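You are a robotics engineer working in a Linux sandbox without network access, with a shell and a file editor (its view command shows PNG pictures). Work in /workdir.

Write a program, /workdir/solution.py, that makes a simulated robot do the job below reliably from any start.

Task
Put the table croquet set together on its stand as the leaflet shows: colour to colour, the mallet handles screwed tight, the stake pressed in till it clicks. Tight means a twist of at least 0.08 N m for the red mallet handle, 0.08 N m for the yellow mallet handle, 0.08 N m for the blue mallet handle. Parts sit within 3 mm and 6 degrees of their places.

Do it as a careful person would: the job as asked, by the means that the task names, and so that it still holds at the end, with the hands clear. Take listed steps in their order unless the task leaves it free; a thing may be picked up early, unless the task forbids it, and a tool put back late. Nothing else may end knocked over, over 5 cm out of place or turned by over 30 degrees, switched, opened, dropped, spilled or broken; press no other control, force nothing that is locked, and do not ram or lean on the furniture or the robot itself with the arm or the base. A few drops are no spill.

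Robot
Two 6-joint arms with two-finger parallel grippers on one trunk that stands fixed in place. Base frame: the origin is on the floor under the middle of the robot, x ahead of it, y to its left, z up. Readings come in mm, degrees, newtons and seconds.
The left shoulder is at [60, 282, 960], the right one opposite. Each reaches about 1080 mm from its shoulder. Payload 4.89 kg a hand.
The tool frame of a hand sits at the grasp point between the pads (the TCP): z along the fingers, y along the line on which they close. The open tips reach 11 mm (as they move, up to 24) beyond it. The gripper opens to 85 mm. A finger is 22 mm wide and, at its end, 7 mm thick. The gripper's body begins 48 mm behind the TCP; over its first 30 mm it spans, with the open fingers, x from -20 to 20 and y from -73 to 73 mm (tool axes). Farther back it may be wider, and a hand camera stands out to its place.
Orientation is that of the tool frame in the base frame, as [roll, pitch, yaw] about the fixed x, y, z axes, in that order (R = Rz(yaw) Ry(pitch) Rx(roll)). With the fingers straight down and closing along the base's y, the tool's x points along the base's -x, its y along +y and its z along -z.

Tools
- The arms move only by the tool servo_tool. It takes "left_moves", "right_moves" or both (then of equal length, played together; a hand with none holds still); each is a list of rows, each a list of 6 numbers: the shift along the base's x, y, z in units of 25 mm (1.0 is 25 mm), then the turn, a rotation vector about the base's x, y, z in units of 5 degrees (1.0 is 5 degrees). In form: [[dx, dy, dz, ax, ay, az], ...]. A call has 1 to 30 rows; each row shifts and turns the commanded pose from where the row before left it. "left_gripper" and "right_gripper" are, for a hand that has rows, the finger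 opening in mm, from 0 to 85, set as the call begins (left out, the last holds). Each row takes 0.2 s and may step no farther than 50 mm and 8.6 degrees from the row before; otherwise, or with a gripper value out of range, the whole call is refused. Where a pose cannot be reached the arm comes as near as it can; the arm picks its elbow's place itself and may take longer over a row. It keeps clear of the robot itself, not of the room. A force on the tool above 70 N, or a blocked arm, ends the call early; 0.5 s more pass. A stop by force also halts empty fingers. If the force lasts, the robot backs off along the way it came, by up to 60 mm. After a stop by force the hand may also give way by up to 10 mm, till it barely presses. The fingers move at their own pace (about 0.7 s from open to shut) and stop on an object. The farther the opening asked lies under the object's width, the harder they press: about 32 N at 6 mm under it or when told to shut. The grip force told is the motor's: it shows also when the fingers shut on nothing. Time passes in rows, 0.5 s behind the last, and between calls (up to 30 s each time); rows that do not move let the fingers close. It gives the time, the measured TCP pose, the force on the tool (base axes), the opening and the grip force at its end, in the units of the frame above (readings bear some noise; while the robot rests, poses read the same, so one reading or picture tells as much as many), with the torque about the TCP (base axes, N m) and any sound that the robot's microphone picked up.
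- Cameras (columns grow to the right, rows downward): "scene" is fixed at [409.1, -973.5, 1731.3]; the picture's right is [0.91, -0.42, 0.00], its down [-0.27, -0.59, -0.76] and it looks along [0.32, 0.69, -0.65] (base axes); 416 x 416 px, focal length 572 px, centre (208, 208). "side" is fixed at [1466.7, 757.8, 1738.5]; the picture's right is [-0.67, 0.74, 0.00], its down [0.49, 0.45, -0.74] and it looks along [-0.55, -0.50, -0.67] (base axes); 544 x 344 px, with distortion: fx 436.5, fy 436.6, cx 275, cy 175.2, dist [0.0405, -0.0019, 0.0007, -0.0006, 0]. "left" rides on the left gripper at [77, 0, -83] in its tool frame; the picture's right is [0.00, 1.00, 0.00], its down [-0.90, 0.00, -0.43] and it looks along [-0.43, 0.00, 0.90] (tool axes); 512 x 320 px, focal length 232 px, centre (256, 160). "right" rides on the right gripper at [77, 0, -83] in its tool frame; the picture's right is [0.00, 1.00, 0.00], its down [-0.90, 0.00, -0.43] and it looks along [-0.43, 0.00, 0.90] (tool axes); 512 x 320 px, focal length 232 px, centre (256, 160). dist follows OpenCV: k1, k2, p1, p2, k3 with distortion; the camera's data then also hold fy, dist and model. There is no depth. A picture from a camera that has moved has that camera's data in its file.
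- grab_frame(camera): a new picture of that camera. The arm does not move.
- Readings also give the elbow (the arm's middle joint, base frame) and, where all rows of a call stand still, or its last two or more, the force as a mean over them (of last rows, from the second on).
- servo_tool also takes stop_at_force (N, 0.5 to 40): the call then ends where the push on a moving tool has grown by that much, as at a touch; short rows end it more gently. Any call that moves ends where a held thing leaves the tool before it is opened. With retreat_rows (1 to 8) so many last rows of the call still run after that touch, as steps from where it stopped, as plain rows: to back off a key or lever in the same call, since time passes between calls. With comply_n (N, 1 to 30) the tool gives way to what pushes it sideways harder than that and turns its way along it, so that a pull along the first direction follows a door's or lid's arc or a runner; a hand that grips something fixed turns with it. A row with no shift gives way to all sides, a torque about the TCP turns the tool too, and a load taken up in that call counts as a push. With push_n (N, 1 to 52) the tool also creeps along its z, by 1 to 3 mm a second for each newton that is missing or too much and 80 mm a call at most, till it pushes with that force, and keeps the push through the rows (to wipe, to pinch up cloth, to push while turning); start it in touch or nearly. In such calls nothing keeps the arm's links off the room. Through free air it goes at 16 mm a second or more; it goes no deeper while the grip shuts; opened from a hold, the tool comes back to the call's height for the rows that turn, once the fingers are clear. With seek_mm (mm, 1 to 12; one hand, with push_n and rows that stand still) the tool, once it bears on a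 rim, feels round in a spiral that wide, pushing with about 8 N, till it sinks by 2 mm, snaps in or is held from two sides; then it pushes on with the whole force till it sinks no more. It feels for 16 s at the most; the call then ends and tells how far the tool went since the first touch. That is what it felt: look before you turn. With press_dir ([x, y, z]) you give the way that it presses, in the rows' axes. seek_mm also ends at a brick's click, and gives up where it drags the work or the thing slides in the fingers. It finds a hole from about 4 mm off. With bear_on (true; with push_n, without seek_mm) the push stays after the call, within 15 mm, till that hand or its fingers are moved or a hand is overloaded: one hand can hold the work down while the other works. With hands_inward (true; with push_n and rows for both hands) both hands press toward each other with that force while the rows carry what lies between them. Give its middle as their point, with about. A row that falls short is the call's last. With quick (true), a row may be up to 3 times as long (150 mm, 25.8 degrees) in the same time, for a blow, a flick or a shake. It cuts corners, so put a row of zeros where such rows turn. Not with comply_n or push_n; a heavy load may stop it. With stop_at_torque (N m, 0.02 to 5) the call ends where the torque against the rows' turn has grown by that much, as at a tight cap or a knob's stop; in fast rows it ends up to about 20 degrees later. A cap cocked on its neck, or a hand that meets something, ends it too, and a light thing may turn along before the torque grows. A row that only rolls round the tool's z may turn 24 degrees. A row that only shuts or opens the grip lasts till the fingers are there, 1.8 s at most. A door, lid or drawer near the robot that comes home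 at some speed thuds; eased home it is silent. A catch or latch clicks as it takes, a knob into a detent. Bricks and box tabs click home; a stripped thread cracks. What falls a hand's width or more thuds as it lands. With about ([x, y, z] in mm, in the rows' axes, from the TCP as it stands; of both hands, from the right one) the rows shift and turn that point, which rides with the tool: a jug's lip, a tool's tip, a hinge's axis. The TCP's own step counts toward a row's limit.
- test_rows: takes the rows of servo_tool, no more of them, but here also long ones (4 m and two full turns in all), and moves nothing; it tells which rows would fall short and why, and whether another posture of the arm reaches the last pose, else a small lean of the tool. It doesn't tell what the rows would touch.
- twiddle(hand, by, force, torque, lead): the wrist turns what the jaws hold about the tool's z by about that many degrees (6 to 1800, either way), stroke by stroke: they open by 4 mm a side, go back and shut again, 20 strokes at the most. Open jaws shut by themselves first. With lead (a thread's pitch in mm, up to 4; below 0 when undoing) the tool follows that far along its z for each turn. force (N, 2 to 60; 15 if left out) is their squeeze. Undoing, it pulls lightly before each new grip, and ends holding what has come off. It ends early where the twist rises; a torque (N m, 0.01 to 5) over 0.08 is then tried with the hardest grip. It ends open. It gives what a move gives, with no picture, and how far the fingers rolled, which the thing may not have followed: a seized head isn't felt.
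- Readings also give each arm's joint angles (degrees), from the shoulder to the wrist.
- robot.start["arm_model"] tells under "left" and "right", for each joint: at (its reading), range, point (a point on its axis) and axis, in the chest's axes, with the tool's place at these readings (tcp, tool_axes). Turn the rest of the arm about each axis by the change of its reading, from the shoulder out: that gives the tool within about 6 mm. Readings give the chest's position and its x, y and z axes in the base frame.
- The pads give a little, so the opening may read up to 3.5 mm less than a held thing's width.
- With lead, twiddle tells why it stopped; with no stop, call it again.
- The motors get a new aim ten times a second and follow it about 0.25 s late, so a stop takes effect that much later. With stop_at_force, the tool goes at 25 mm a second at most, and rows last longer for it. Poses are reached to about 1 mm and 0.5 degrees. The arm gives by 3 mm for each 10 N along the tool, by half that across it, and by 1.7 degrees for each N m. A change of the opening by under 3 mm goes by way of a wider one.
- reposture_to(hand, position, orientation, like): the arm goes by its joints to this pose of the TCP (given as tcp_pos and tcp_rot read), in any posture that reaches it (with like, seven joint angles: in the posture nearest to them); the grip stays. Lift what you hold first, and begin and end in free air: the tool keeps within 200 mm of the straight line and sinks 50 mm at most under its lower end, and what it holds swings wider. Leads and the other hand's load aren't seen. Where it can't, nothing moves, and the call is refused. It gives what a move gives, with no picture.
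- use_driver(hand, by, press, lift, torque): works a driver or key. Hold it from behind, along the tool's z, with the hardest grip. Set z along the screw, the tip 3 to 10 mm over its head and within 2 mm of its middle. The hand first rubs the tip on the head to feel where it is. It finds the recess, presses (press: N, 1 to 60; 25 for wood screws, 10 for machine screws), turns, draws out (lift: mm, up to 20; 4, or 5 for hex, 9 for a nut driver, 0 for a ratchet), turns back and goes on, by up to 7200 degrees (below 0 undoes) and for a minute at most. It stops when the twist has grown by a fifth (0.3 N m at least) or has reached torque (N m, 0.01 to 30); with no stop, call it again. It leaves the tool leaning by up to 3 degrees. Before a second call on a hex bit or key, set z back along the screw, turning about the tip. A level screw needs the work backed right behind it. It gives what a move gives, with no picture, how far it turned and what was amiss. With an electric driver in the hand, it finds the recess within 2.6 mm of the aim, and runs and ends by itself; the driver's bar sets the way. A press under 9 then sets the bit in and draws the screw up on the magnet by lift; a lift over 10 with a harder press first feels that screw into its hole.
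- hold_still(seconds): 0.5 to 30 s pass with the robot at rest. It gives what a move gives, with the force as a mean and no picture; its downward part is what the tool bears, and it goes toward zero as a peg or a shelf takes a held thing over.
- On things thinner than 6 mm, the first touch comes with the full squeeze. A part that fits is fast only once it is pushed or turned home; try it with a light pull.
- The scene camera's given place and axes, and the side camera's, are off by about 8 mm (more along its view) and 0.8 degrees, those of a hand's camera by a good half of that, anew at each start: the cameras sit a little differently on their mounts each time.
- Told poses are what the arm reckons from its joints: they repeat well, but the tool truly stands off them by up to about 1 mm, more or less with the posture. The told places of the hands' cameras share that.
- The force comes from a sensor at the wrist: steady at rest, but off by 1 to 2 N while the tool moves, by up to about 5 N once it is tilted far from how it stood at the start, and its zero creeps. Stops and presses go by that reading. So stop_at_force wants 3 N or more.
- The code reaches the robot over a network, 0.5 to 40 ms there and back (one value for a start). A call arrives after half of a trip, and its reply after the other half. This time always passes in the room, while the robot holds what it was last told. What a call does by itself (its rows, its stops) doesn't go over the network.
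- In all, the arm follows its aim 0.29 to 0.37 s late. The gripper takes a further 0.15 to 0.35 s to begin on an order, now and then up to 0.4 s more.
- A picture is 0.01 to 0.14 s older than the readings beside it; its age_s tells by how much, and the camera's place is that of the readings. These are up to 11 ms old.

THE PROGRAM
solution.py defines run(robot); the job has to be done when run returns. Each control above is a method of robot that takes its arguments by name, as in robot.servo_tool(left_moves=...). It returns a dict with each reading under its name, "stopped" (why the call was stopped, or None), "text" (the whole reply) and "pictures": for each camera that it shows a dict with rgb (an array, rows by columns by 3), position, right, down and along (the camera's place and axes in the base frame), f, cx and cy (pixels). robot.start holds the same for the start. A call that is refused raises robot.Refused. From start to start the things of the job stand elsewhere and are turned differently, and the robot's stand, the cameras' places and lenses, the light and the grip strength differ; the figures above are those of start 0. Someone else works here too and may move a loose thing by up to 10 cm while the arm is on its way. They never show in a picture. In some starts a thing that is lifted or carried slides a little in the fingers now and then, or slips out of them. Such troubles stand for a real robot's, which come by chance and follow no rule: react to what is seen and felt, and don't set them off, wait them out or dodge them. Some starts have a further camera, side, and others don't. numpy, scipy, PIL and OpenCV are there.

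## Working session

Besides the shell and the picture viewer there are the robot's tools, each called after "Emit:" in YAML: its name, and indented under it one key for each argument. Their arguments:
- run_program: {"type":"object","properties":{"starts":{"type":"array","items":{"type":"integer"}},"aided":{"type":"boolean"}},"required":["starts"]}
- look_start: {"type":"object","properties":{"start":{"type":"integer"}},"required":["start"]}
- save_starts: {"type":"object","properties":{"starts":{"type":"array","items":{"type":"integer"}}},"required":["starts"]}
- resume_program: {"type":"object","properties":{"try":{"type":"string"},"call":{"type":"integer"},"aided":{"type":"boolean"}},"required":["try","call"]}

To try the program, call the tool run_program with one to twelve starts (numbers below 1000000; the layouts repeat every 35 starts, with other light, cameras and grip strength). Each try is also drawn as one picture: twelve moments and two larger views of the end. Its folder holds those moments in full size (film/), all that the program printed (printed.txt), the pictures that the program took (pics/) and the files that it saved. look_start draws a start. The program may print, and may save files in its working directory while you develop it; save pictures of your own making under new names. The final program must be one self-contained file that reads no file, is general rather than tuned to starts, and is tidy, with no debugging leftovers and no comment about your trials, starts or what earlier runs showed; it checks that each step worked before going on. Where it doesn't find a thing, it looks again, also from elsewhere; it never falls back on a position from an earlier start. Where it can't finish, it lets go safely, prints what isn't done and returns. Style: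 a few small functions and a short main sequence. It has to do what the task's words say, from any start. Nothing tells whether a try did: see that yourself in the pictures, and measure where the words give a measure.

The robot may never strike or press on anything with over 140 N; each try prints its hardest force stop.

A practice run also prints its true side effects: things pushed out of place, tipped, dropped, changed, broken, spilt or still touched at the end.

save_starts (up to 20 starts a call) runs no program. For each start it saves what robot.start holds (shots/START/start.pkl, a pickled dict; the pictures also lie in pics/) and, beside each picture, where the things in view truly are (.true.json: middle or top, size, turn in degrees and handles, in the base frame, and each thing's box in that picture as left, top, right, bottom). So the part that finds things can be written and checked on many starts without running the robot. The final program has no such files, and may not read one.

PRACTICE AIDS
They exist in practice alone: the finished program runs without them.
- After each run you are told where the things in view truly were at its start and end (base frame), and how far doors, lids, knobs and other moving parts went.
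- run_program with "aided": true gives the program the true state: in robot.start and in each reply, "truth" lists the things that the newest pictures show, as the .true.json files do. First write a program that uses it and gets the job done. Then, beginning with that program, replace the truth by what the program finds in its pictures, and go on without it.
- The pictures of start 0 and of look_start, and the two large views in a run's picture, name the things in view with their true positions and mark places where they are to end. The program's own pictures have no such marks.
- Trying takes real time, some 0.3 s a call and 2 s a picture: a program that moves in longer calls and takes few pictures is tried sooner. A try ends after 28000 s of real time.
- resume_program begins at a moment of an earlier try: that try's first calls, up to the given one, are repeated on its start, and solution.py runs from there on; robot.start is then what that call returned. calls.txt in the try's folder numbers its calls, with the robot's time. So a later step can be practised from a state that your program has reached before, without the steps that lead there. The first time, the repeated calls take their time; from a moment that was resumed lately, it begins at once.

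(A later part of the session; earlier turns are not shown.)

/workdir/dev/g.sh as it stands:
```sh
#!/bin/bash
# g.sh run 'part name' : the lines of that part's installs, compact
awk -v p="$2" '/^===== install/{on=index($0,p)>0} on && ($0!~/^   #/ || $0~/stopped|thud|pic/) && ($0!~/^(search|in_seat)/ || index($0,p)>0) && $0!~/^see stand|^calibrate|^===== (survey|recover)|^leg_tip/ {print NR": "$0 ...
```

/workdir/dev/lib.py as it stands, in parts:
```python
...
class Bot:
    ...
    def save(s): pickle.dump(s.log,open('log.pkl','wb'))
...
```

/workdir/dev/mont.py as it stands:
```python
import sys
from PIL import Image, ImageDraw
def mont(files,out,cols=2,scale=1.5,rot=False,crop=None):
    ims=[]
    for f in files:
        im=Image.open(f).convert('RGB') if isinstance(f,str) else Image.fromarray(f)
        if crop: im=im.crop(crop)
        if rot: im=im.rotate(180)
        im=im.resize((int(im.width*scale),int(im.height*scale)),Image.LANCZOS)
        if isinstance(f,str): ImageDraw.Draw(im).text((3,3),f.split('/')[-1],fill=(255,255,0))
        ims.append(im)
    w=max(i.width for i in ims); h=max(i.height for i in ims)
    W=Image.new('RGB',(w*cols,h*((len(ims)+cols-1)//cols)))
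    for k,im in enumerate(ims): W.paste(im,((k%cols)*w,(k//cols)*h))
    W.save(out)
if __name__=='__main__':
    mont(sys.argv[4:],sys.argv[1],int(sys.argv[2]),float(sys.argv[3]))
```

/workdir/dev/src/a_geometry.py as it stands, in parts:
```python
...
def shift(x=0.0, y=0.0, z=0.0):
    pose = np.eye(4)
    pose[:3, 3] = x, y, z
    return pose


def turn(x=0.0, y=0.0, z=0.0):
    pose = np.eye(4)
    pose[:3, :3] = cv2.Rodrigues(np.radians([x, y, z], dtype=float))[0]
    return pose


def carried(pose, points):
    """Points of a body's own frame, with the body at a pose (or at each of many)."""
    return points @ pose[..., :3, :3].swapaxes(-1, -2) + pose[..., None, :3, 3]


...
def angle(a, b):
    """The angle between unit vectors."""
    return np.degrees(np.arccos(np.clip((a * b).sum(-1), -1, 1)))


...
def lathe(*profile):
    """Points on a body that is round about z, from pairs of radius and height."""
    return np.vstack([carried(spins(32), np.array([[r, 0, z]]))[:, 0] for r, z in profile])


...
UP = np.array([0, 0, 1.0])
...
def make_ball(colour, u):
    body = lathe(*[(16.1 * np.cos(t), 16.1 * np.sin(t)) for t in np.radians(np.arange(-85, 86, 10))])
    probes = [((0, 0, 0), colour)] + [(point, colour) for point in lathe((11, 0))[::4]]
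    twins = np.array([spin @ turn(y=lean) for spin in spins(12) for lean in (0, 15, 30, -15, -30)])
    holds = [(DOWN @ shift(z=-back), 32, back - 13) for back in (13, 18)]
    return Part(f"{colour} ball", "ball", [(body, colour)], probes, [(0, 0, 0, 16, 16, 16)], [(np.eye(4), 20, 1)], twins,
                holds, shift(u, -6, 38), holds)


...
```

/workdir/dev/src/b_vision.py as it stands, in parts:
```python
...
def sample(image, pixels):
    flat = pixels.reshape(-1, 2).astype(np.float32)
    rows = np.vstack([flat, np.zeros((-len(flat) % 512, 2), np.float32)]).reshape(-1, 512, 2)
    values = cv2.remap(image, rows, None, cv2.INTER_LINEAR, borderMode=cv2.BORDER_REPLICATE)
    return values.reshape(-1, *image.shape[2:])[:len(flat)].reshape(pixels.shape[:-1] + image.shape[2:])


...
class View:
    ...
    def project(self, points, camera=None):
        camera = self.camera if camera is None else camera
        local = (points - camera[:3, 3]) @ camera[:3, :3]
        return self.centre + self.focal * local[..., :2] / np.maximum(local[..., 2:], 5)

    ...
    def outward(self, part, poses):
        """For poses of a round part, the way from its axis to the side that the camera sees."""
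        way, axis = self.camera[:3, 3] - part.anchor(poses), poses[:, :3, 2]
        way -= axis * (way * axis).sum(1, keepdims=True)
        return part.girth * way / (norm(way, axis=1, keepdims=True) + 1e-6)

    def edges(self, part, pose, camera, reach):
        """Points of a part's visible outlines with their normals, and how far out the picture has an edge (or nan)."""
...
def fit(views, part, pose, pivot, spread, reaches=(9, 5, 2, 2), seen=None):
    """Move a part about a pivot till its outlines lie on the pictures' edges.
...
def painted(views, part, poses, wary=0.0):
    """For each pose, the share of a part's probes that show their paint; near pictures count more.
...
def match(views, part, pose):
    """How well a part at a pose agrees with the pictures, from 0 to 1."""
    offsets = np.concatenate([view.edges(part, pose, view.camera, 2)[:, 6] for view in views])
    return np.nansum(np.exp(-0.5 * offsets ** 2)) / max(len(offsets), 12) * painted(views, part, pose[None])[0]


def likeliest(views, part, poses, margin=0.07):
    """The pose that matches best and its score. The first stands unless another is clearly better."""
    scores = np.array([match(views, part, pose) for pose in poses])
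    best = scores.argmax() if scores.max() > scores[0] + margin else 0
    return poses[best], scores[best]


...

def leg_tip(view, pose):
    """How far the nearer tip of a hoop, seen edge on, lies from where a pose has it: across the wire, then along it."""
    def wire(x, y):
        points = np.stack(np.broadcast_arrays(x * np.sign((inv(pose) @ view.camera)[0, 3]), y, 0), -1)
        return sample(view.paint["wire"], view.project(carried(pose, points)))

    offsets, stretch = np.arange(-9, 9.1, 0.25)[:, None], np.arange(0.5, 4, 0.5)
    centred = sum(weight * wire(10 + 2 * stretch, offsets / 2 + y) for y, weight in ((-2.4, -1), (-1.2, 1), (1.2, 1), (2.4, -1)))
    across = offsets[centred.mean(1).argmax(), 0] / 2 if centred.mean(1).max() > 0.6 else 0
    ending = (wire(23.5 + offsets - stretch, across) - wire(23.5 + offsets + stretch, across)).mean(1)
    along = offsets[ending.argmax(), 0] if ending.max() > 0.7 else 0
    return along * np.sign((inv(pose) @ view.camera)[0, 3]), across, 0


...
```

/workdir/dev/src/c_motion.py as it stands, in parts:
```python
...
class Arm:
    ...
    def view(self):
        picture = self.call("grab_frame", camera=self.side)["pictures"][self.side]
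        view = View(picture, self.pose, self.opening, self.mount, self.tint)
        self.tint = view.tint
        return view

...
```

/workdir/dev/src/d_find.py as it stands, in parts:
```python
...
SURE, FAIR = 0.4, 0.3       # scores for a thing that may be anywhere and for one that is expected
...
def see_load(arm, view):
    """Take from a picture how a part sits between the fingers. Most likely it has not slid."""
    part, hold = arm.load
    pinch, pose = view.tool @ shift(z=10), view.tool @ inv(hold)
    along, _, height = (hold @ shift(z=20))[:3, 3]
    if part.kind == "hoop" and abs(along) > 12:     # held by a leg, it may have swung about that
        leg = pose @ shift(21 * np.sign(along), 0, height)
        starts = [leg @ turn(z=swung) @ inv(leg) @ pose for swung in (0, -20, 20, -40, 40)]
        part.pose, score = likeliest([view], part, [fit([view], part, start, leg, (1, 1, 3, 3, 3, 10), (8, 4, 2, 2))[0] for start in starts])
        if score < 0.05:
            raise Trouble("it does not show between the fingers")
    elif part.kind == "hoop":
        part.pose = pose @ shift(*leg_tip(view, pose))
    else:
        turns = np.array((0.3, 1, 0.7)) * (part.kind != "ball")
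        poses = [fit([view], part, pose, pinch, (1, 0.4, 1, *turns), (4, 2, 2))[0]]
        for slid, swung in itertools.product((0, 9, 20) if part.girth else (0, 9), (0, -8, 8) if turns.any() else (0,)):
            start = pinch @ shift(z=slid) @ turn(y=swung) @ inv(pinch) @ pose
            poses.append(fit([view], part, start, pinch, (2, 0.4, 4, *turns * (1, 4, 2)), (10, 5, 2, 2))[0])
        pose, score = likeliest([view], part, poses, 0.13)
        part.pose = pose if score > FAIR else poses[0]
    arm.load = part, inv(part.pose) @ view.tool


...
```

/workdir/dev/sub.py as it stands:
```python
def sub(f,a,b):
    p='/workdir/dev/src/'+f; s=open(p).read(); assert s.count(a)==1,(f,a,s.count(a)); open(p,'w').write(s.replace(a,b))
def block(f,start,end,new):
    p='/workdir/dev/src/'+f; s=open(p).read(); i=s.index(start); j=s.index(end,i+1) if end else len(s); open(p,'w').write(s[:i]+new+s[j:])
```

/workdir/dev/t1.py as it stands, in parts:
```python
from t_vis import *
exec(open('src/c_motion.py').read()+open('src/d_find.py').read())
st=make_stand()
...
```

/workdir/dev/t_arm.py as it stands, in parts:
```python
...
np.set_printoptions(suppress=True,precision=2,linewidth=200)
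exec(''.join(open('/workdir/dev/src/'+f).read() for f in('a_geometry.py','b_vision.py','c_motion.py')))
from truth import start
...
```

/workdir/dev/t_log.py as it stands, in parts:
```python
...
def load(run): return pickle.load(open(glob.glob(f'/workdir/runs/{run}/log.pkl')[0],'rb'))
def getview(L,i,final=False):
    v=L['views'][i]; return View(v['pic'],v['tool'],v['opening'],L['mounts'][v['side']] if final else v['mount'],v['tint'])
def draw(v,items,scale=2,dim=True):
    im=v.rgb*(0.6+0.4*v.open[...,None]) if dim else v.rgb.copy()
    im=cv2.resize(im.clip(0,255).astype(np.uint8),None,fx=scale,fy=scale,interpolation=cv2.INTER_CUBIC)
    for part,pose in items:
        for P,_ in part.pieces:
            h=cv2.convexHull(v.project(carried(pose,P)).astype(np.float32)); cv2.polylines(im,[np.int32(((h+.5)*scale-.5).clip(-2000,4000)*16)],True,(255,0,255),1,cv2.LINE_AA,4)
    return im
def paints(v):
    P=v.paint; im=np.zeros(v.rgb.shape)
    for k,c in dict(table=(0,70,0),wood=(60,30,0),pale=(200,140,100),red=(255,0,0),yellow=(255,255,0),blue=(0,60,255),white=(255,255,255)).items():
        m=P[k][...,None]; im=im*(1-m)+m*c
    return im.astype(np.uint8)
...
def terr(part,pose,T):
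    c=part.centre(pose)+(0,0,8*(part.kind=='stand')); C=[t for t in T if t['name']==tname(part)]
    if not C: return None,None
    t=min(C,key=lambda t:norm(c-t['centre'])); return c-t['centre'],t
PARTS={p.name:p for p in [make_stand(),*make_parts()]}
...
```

View /tmp/b.png

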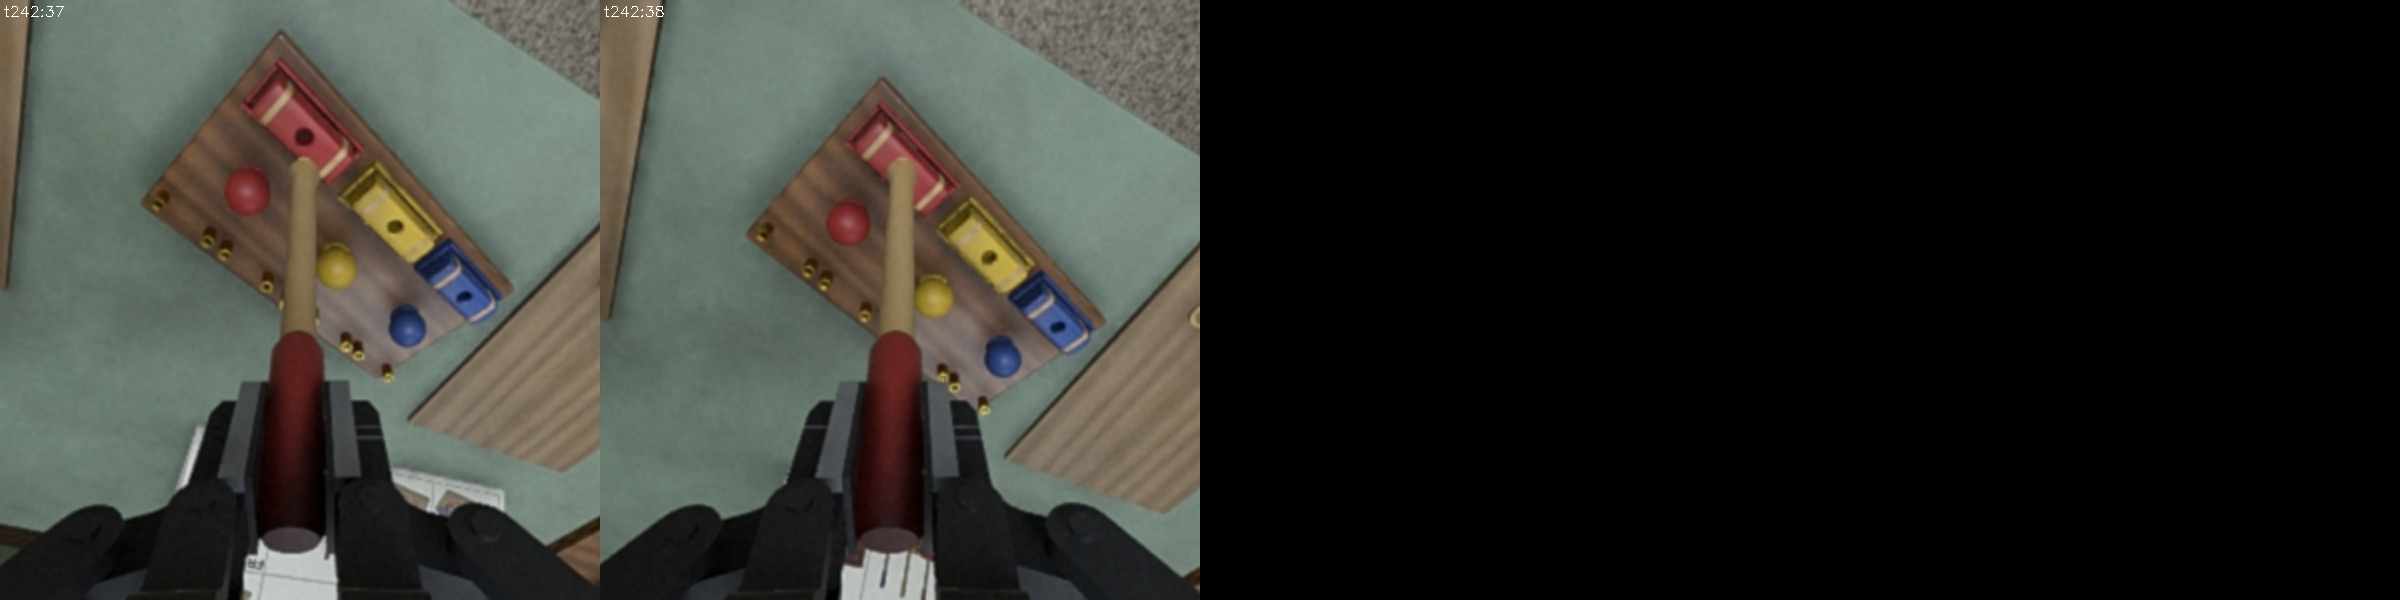

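View /tmp/a.png

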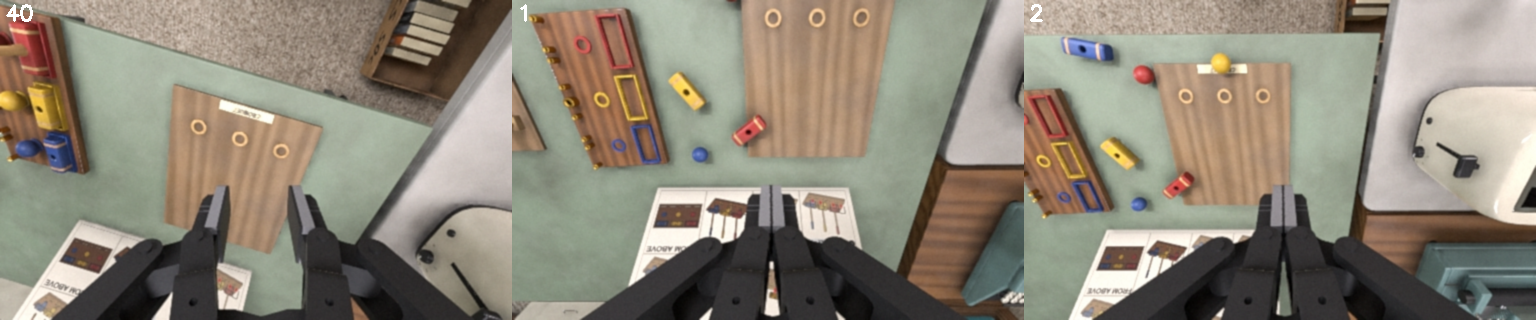

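```bash
cd /workdir/dev; grep -h '^see .* ball' /workdir/runs/03[0-5]_start*/dev.log | sed 's/.*at \[//; s/[][]//g' | awk '{n++; s+=$7; q+=$7*$7; if($7<lo)lo=$7; if($7>hi)hi=$7} END{print "ball see dz", n, s/n, sqrt(q/n-s*s/n/n), lo, hi}'; cat > /tmp/x.py <<'E'
from t_log import *
from PIL import Image
L=load('035_start242'); v=getview(L,37); R=L['views'][37]; part=PARTS[R['load'][0]]; hold=R['load'][1]
pinch, pose = v.tool @ shift(z=10), v.tool @ inv(hold)
turns=np.array((0.3,1,0.7))
poses = [pose, fit([v], part, pose, pinch, (1, 0.4, 1, *turns), (4, 2, 2))[0]]
for slid, swung in itertools.product((0, 9, 20), (0, -8, 8)):
    start = pinch @ shift(z=slid) @ turn(y=swung) @ inv(pinch) @ pose
    poses.append(fit([v], part, start, pinch, (2, 0.4, 4, *turns * (1, 4, 2)), (10, 5, 2, 2))[0])
for p in poses: print(round(match([v],part,p),2), round(painted([v],part,p[None])[0],2), terr(part,p,R['truth'])[0], round(angle(p[:3,2],UP),1), (inv(p)@v.tool)[:3,3], len(v.edges(part,p,v.camera,2)))
ims=[]
for p in (poses[0],poses[1],poses[int(np.argmax([match([v],part,p) for p in poses]))]):
    im=draw(v,[(part,p)],4)
    e=v.edges(part,p,v.camera,2); px=v.project(carried(p,e[:,:3]))
    for q,o in zip(px,e[:,6]): cv2.circle(im,tuple(np.int32((q+.5)*4)),3,(0,255,0) if abs(o)<1 else (255,128,0) if np.isfinite(o) else (0,0,255),-1)
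    ims.append(im[300:1200,850:1200])
ims.append(cv2.resize(paints(v),None,fx=4,fy=4)[300:1200,850:1200])
Image.fromarray(np.hstack(ims)).save('/tmp/a.png')
E
python3 - < /tmp/x.py
```

```text
ball see dz 83 -1.91325 0.839072 -3.8 where
0.62 1.0 [ 0.7  0.3 -0.3] 0.1 [ -2.    2.8 188.5] 125
0.59 1.0 [ 0.5 -0.  -0.1] 0.5 [ -2.1   3.1 188.3] 124
0.62 1.0 [ 0.4 -0.  -0.3] 0.9 [ -2.5   3.5 188.4] 125
0.69 1.0 [ 8.5  3.8 -3.8] 6.2 [ -0.8   1.9 192.7] 111
0.61 1.0 [ 0.5  0.  -0.5] 1.0 [ -2.7   3.8 188.7] 124
0.56 1.0 [ 2.   0.8 -5.9] 0.6 [ -3.5   4.5 194. ] 124
0.73 1.0 [ 9.3  4.2 -5.6] 5.6 [ -2.    3.1 194.6] 111
0.6 1.0 [ 3.   1.3 -7.7] 1.1 [ -4.8   5.9 195.7] 125
0.45 0.8 [  6.    2.8 -22.4] 0.3 [ -5.6   6.5 210.7] 122
0.42 0.8 [ 11.4   5.3 -20.8] 5.7 [ -2.6   3.5 210. ] 110
0.46 0.9 [  5.4   2.5 -19.3] 1.9 [ -8.    9.  207.1] 124
```

View /tmp/a.png

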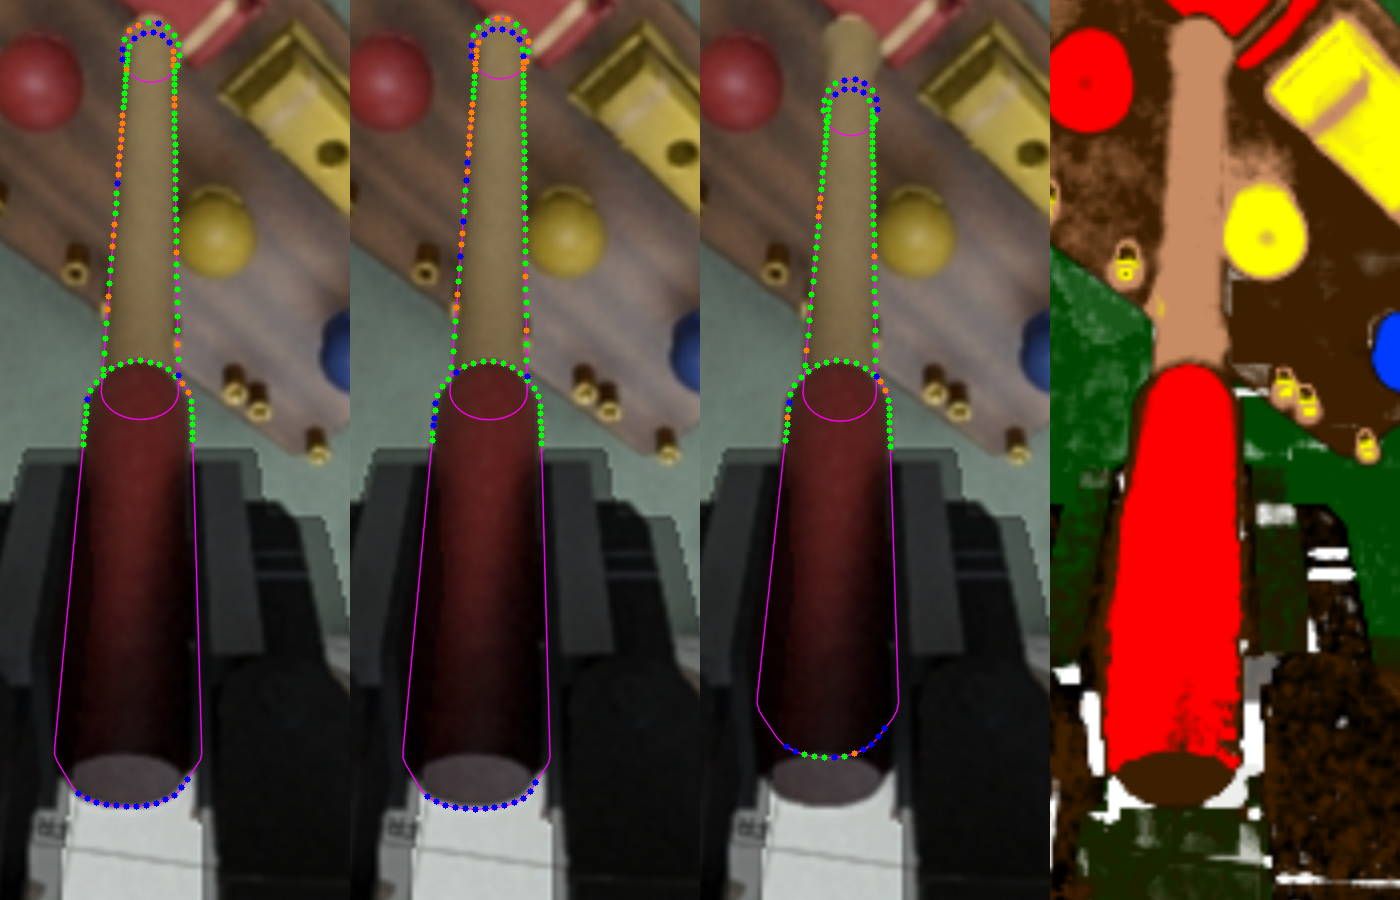

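```bash
cd /workdir/dev; cat > e1.py <<'E'
from sub import *
sub('b_vision.py','''def leg_tip(view, pose):''','''def ends_there(view, part, pose):
    """Whether the pale lower end of a handle or of the stake stops about where a pose has it."""
    points = np.array([[0, 0, part.pieces[0][0][:, 2].min() + z] for z in (15, -15)])
    inside, beyond = sample(view.paint["pale"], view.project(carried(pose, points) + view.outward(part, pose[None])))
    return inside - beyond > 0.3


def leg_tip(view, pose):''')
sub('d_find.py','''        pose, score = likeliest([view], part, poses, 0.13)
        part.pose = pose if score > FAIR else poses[0]''','''        fitting = [pose for pose in poses if part.girth and ends_there(view, part, pose)]
        pose, score = likeliest([view], part, fitting or poses, 0.13)
        part.pose = pose if score > FAIR else poses[0]''')
sub('a_geometry.py','''lathe(*[(16.1 * np.cos(t), 16.1 * np.sin(t))''','''lathe(*[(15.9 * np.cos(t), 15.9 * np.sin(t))''')
E
python3 e1.py; cat > t16.py <<'E'
from t_log import *
import types,os
_e=ends_there; rows=[]; balls=[]; bl=[]
for f in sorted(glob.glob('/workdir/runs/0[23]*_start*/log.pkl')):
    run=f.split('/')[-2]
    if int(run[:3])<28: continue
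    L=load(run)
    for i,R in enumerate(L['views']):
        if R['load'] and R['truth']:
            part=PARTS[R['load'][0]]
            if part.kind in ('handle','stake') or part.kind=='ball' and run[:3]=='035':
                v=getview(L,i); out=[]
                for mode in (0,1)[:1+(part.kind!='ball')]:
                    ends_there=_e if mode else (lambda *a:False)
                    arm=types.SimpleNamespace(load=(part,R['load'][1])); see_load(arm,v)
                    e,t=terr(part,part.pose,R['truth'])
                    if e is None: break
                    out.append((e,angle(part.pose[:3,2],UP)-t['tilt']))
                if not out: continue
                if part.kind=='ball': bl.append(out[0][0]); continue
                rows.append([norm(o[0]) for o in out])
                if max(rows[-1])>3: print(run,i,part.name,*[f'{o[0]} {o[1]:.1f}' for o in out])
rows=np.array(rows); print(len(rows),rows.mean(0).round(2).tolist(),(rows>3).sum(0))
print('ball load',np.mean(bl,0),np.std(bl,0))
E
time python3 t16.py
```

```text
028_start36 102 stake [-3.7 -2.1  1.1] -5.4 [-3.7 -2.1  1.1] -5.4
030_start220 62 blue mallet handle [ 2.5 -0.2 -1.8] -0.8 [ 2.5 -0.2 -1.8] -0.8
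033_start238 87 red mallet handle [ 11.1  -2.2 -12.2] 4.0 [ 11.1  -2.2 -12.2] 4.0
033_start238 89 red mallet handle [ -2.1   1.3 -16.1] 7.5 [ -2.1   1.3 -16.1] 7.5
033_start239 178 yellow mallet handle [  3.2  -1.7 -23. ] -3.6 [  3.2  -1.7 -23. ] -3.6
033_start239 180 yellow mallet handle [  3.8  -2.  -21.1] -2.5 [  3.8  -2.  -21.1] -2.5
033_start239 182 yellow mallet handle [  3.6  -1.9 -21. ] -2.5 [  3.6  -1.9 -21. ] -2.5
033_start239 183 yellow mallet handle [-4.3  1.8 -2.2] 8.1 [-4.3  1.8 -2.2] 8.1
033_start239 184 yellow mallet handle [  2.5  -0.9 -20. ] -1.7 [  2.5  -0.9 -20. ] -1.7
033_start239 185 yellow mallet handle [  5.3  -2.5 -21.8] -1.7 [  5.3  -2.5 -21.8] -1.7
035_start242 38 red mallet handle [ 0.9 -0.6 -5.7] 0.5 [ 0.9 -0.6 -5.7] 0.5
035_start244 63 stake [-0.4  0.6 -3.8] 4.0 [-0.4  0.6 -3.8] 4.0
133 [2.44, 2.44] [12 12]
ball load [ 0.8 -0.5 -0.9] [0.9 0.6 0.9]
real	0m58.153s
user	0m55.902s
sys	0m1.675s
```

```bash
cd /workdir/dev; sed -i 's/^import types,os/import types,os,t_log/; s/  ends_there=_e if/  t_log.ends_there=_e if/' t16.py; python3 t16.py; W=160 ./g.sh 033_start239 'yellow mallet handle' | grep 'see_load\|plan\|FAILED\|locate\|study\|hold_out' | tail -22
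```

```text
028_start36 102 stake [-1.3  0.3  1.9] -0.3 [-3.7 -2.1  1.1] -5.4
030_start220 62 blue mallet handle [ 2.5 -0.2 -1.8] -0.8 [ 2.5 -0.2 -1.8] -0.8
030_start228 30 red mallet handle [ 5.5  3.5 -6.1] -5.9 [ 0.8 -0.6 -0.6] 0.6
033_start236 101 red mallet handle [-3.2  4.6 -5. ] -8.3 [-0.1  0.3  2.2] 0.6
033_start238 87 red mallet handle [ 11.1  -2.2 -12.2] 4.0 [ 11.1  -2.2 -12.2] 4.0
033_start238 89 red mallet handle [ -2.1   1.3 -16.1] 7.5 [ -2.1   1.3 -16.1] 7.5
033_start239 178 yellow mallet handle [-0.6  0.1 -2.2] -3.6 [  3.2  -1.7 -23. ] -3.6
033_start239 180 yellow mallet handle [ 0.4 -0.7 -2.3] -2.8 [  3.8  -2.  -21.1] -2.5
033_start239 182 yellow mallet handle [ 0.3 -0.6 -1.7] -2.8 [  3.6  -1.9 -21. ] -2.5
033_start239 183 yellow mallet handle [ 0.1 -0.8 -2.4] 2.3 [-4.3  1.8 -2.2] 8.1
033_start239 184 yellow mallet handle [ 0.6 -0.  -2.1] -2.5 [  2.5  -0.9 -20. ] -1.7
033_start239 185 yellow mallet handle [ 1.1 -0.8 -1.7] -1.8 [  5.3  -2.5 -21.8] -1.7
035_start242 37 red mallet handle [ 9.3  4.2 -5.6] 5.6 [ 0.5 -0.  -0.1] 0.5
035_start242 38 red mallet handle [ 8.3  2.9 -6.5] -5.4 [ 0.9 -0.6 -5.7] 0.5
035_start244 63 stake [-1.1  0.4  0.3] 0.4 [-0.4  0.6 -3.8] 4.0
133 [1.83, 2.44] [ 7 12]
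ball load [ 0.8 -0.5 -0.9] [0.9 0.6 0.9]
967: study TROUBLE the handle is not where it was [0.05,0.73,0.64,0.45,0.31,0.68,0.15]
969: FAILED the handle is not where it was
1010: locate yellow handle at [794. -339. 756.] err [0.6 -2. 1. ] tilt 88.7/89 
1011: plan yellow handle right hold [-20.3 0. 115.4] z [0.97,0.0,-0.26] w 12 o 20 
(pic 175) 1014: study yellow handle at [794. -340. 756.] err [0.9 -2.7 0.9] tilt 88.8/89 
1021: plan yellow handle left hold [-2.5 0.7 187.7] z [0.25,-0.07,-0.97] w 16 o 34 
(pic 176) 1024: see_load [0.18] at [784. 22. 866.] err [1.1 -1.9 0.2] tilt 71.1/68 hold [-20.9 -0. 115.7] 
1025: hold_out right [770.1 22.6 887.6] z [0.42,0.3,-0.85] 
1026: plan yellow handle left hold [-2.5 0.7 187.7] z [0.25,-0.07,-0.97] w 16 o 34 
(pic 177) 1029: study yellow handle at [785. 22. 866.] err [1.9 -2.5 -0.3] tilt 70.9/68 
(pic 178) 1039: see_load [0.78] at [732. 33. 931.] err [-0.6 0.1 -2.2] tilt 0.4/4 hold [1.4 3.4 186.6] 
(pic 179) 1046: see_load [0.82] at [733. 33. 929.] err [-0.2 -0.5 -2.2] tilt 0.5/4 hold [1.2 3.3 186.6] 
(pic 180) 1053: see_load [0.85] at [731. 32. 929.] err [0.4 -0.7 -2.3] tilt 0.2/3 hold [1.2 3.3 186.4] 
(pic 181) 1060: see_load [0.83] at [732. 32. 930.] err [-0.4 0.3 -2. ] tilt 0.2/3 hold [1. 3.2 186.2] 
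(pic 182) 1067: see_load [0.82] at [731. 32. 929.] err [0.3 -0.6 -1.7] tilt 0.2/3 hold [1.3 3.3 186.1] 
1072: FAILED it did not go in
(pic 184) 1080: see_load [0.86] at [731. 32. 929.] err [0.6 -0. -2.1] tilt 0.5/3 hold [1.2 3. 186.4] 
(pic 185) 1089: see_load [0.87] at [731. 32. 929.] err [1.1 -0.8 -1.7] tilt 0.2/2 hold [1.1 2.9 186.1] 
(pic 186) 1096: see_load [0.88] at [732. 32. 929.] err [1.2 -0.7 -1.6] tilt 0.1/2 hold [1.1 2.8 185.9] 
(pic 187) 1105: see_load [0.85] at [732. 32. 930.] err [0.6 -0. -1.1] tilt 0.3/2 hold [1. 2.6 185.9] 
(pic 188) 1112: see_load [0.9] at [732. 32. 929.] err [0.6 0.1 -1.2] tilt 0.3/2 hold [1. 2.4 185.9] 
1119: FAILED it did not go in
```

```bash
cd /workdir/dev; cat > e1.py <<'E'
from sub import *
sub('d_find.py','''        fitting = [pose for pose in poses if part.girth and ends_there(view, part, pose)]
        pose, score = likeliest([view], part, fitting or poses, 0.13)
''','''        poses[1:] = [pose for pose in poses[1:] if not part.girth or ends_there(view, part, pose)]
        pose, score = likeliest([view], part, poses, 0.13)
''')
E
python3 e1.py; sed -i 's/(lambda \*a:False)/(lambda *a:True)/' t16.py; python3 t16.py;  grep -h 'see_load' /workdir/runs/0[23]*_start*/dev.log | grep tilt | grep -v dyaw | sed 's/.*err//' | awk -F'hold' '{split($2,a,/[][ ]+/); if (a[4]>193 && a[4]<230 || a[4]>104 && a[4]<112.5 && a[2]*a[2]<100) print}' | head -20
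```

```text
028_start36 102 stake [-1.3  0.3  1.9] -0.3 [-3.7 -2.1  1.1] -5.4
030_start220 62 blue mallet handle [ 2.5 -0.2 -1.8] -0.8 [ 2.5 -0.2 -1.8] -0.8
030_start228 30 red mallet handle [ 5.5  3.5 -6.1] -5.9 [ 0.8 -0.6 -0.6] 0.6
033_start236 101 red mallet handle [-3.2  4.6 -5. ] -8.3 [-0.1  0.3  2.2] 0.6
033_start236 103 red mallet handle [ 0.9  1.2 -0.8] 0.5 [ 1.4 -6.3  0.2] -5.6
033_start238 87 red mallet handle [ 11.1  -2.2 -12.2] 4.0 [ 11.1  -2.2 -12.2] 4.0
033_start238 89 red mallet handle [ -2.1   1.3 -16.1] 7.5 [ -2.1   1.3 -16.1] 7.5
035_start242 37 red mallet handle [ 9.3  4.2 -5.6] 5.6 [ 0.5 -0.  -0.1] 0.5
035_start242 38 red mallet handle [ 8.3  2.9 -6.5] -5.4 [ 8.3  2.9 -6.5] -5.4
133 [1.83, 1.7] [7 6]
ball load [ 0.8 -0.5 -0.9] [0.9 0.6 0.9]
 [  0.2   0.5 -13.3] tilt 0.6/0 hold [  0.   -0.  199.1] 
 [ 10.5   5.5 -11.9] tilt 6.5/0 hold [  0.    0.1 198.8] 
 [ 9.3  4.2 -5.6] tilt 5.6/0 hold [ -2.    3.1 194.6] 
 [ 8.3  2.9 -6.5] tilt 0.6/6 hold [ -2.    3.2 194.7] 
```

```bash
cd /workdir/dev; python3 - <<'E'
from t_log import *
from PIL import Image
L=load('035_start228')
ims=[draw(getview(L,i),[],2,False)[:480,150:900] for i in (3,4,5,70)]
Image.fromarray(np.vstack([np.hstack(ims[:2]),np.hstack(ims[2:])])).save('/tmp/a.png')
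for t in L['views'][4]['truth']: print(t['name'],t['centre'],t.get('size'),t['yaw'])
E
```

```text
croquet stand [749.0, 127.0, 758.0] [270.0, 155.0, 36.0] -86.0
red mallet head [891.0, 264.0, 753.0] [66.0, 26.0, 26.0] -92.0
red croquet ball [892.0, 588.0, 764.0] [32.0, 32.0, 32.0] -45.0
yellow mallet head [964.0, 518.0, 761.0] [66.0, 26.0, 26.0] 154.0
yellow croquet ball [803.0, 651.0, 756.0] [32.0, 32.0, 32.0] -131.0
blue mallet head [660.0, 480.0, 758.0] [66.0, 26.0, 26.0] -106.0
blue croquet ball [853.0, 353.0, 764.0] [32.0, 32.0, 32.0] 91.0
wire hoop [720.0, -126.0, 782.0] [45.0, 3.0, 68.0] -93.0
wire hoop [795.0, -130.0, 782.0] [45.0, 3.0, 68.0] -93.0
wire hoop [714.0, -236.0, 782.0] [45.0, 3.0, 68.0] -93.0
wire hoop [789.0, -240.0, 782.0] [45.0, 3.0, 68.0] -93.0
red mallet handle [901.0, -222.0, 849.0] [16.0, 16.0, 202.0] -93.0
yellow mallet handle [908.0, -102.0, 849.0] [16.0, 16.0, 202.0] -93.0
blue mallet handle [905.0, -162.0, 849.0] [16.0, 16.0, 202.0] -93.0
striped stake [898.0, -282.0, 803.0] [14.0, 14.0, 108.0] -93.0
croquet parts board [813.0, -187.0, 751.0] [240.0, 300.0, 23.0] -93.0
```

View /tmp/a.png

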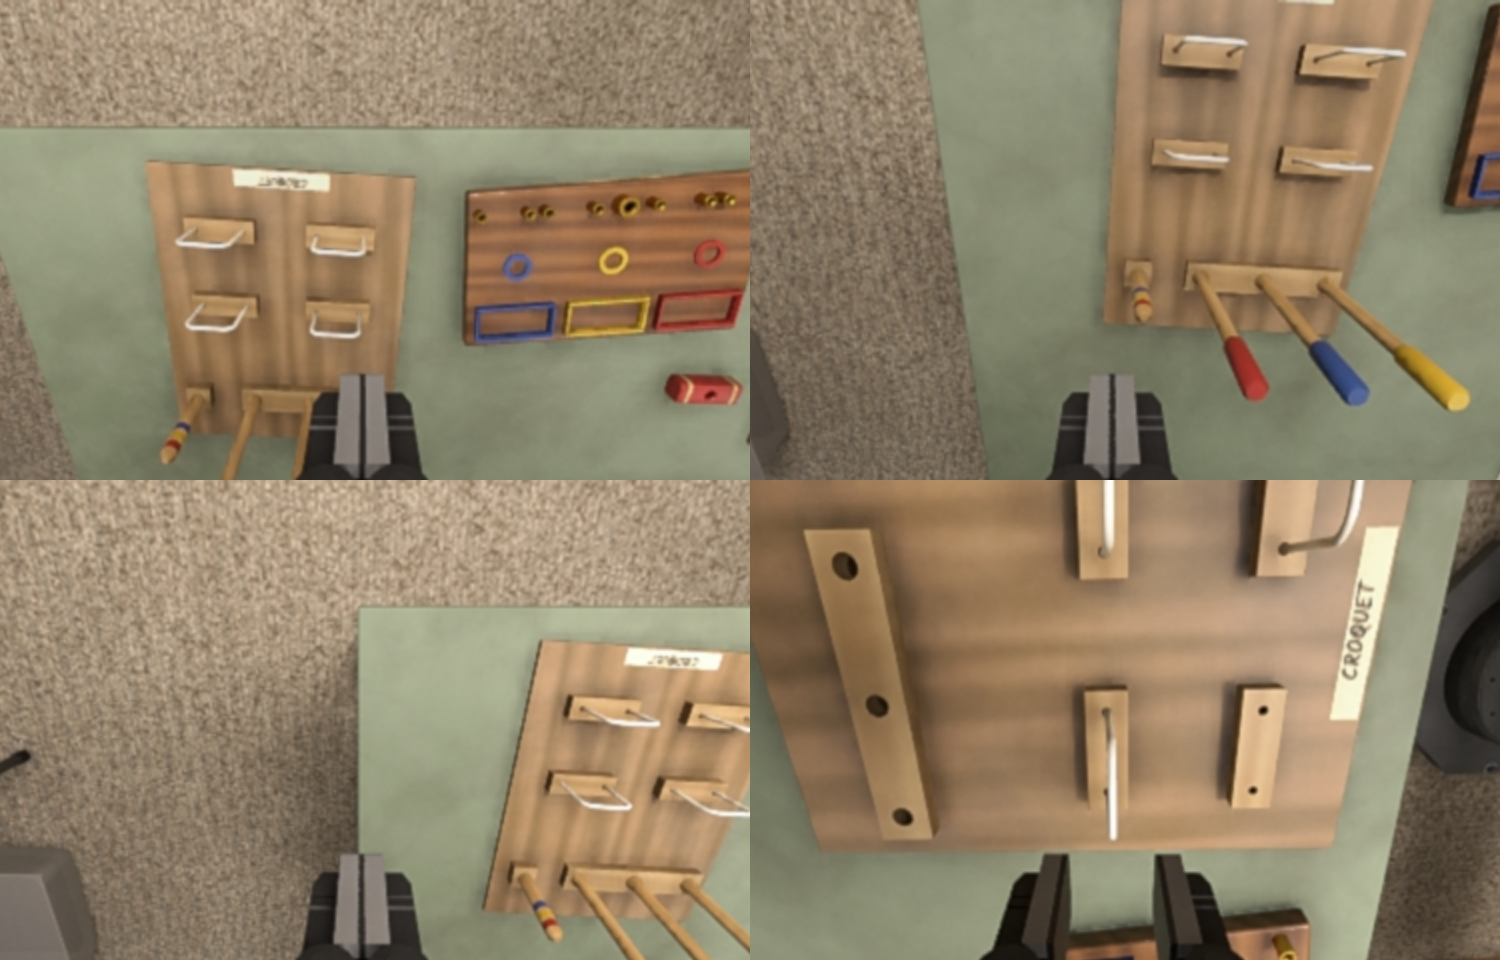

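```bash
cd /workdir/dev; cat > t17.py <<'E'
from t_log import *
rows=[]
for f in sorted(glob.glob('/workdir/runs/0[23]*_start*/log.pkl')):
    run=f.split('/')[-2]
    if int(run[:3])<23: continue
    L=load(run)
    for i,R in enumerate(L['views']):
        if R['load'] and R['truth'] and R['load'][0] in PARTS:
            part=PARTS[R['load'][0]]; hold=R['load'][1]
            if part.kind in ('handle','stake'):
                v=getview(L,i); pinch, pose = v.tool @ shift(z=10), v.tool @ inv(hold); turns=np.array((0.3,1,0.7))
                if terr(part,pose,R['truth'])[0] is None: continue
                poses = [fit([v], part, pose, pinch, (1, 0.4, 1, *turns), (4, 2, 2))[0]]
                for slid, swung in itertools.product((0, 9, 20), (0, -8, 8)):
                    start = pinch @ shift(z=slid) @ turn(y=swung) @ inv(pinch) @ pose
                    poses.append(fit([v], part, start, pinch, (2, 0.4, 4, *turns * (1, 4, 2)), (10, 5, 2, 2))[0])
                rows.append((run,i,part.name,np.array([match([v],part,p) for p in poses]),np.array([ends_there(v,part,p) for p in poses]),np.array([norm(terr(part,p,R['truth'])[0]) for p in poses]),terr(part,pose,R['truth'])[0]))
pickle.dump(rows,open('/tmp/rods.pkl','wb'))
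for m,pen in ((0.13,0),(0.2,0),(0.25,0),(0.13,1),(0.13,0.1),(0.13,0.15),(0.16,0.1),(0.1,0.15)):
  for both in (0,1):
    E=[]
    for run,i,n,s,ok,e,_ in rows:
        q=s-pen*~ok
        if not both: q[0]=s[0]
        b=q.argmax() if q.max()>q[0]+m else 0
        E.append(e[b if s[b]>0.3 else 0])
    E=np.array(E); print(m,pen,both,E.mean().round(2),[f'{r[0][:3]}_{r[0][9:]}:{r[1]}' for r,x in zip(rows,E) if x>3.5])
for r in rows:
    if norm(r[6])>3.5: print(r[0],r[1],r[2],r[6],'first',r[3][0].round(2),r[5][0].round(1),'best',r[3].max().round(2),r[5][r[3].argmax()].round(1))
E
python3 t17.py
```

```text
0.13 0 0 1.67 ['030_228:30', '033_236:101', '033_238:87', '033_238:89', '035_242:37', '035_242:38']
0.13 0 1 1.67 ['030_228:30', '033_236:101', '033_238:87', '033_238:89', '035_242:37', '035_242:38']
0.2 0 0 1.57 ['033_236:101', '033_238:87', '033_238:89', '035_242:38']
0.2 0 1 1.57 ['033_236:101', '033_238:87', '033_238:89', '035_242:38']
0.25 0 0 1.57 ['033_236:101', '033_238:87', '033_238:89', '035_242:38']
0.25 0 1 1.57 ['033_236:101', '033_238:87', '033_238:89', '035_242:38']
0.13 1 0 1.58 ['028_36:102', '033_236:103', '033_238:87', '033_238:89', '035_242:38']
0.13 1 1 2.14 ['026_118:61', '028_36:102', '033_238:87', '033_238:89', '033_239:178', '033_239:180', '033_239:182', '033_239:183', '033_239:184', '033_239:185', '035_237:80', '035_241:56', '035_242:38', '035_244:63']
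0.13 0.1 0 1.54 ['033_238:87', '033_238:89', '035_242:38']
0.13 0.1 1 1.54 ['033_238:87', '033_238:89', '035_242:38']
0.13 0.15 0 1.54 ['033_238:87', '033_238:89', '035_242:38']
0.13 0.15 1 1.56 ['033_238:87', '033_238:89', '035_242:38']
0.16 0.1 0 1.54 ['033_238:87', '033_238:89', '035_242:38']
0.16 0.1 1 1.54 ['033_238:87', '033_238:89', '035_242:38']
0.1 0.15 0 1.55 ['033_238:87', '033_238:89', '035_242:38']
0.1 0.15 1 1.57 ['033_238:87', '033_238:89', '035_242:38']
028_start36 102 stake [-3.8 -2.5  1.1] first 0.3 4.4 best 0.67 2.4
033_start236 103 red mallet handle [ 1.3 -6.6  0.1] first 0.12 6.5 best 0.73 1.7
033_start238 87 red mallet handle [ 11.2  -2.1 -12.1] first 0.07 16.6 best 0.18 10.1
033_start238 89 red mallet handle [ -2.1   1.2 -16.5] first 0.29 16.3 best 0.3 15.5
033_start239 178 yellow mallet handle [-1.2 -0.1 -3.4] first 0.78 2.2 best 0.81 4.1
035_start242 38 red mallet handle [ 8.3  3.2 -6.4] first 0.73 10.9 best 0.74 9.0
```

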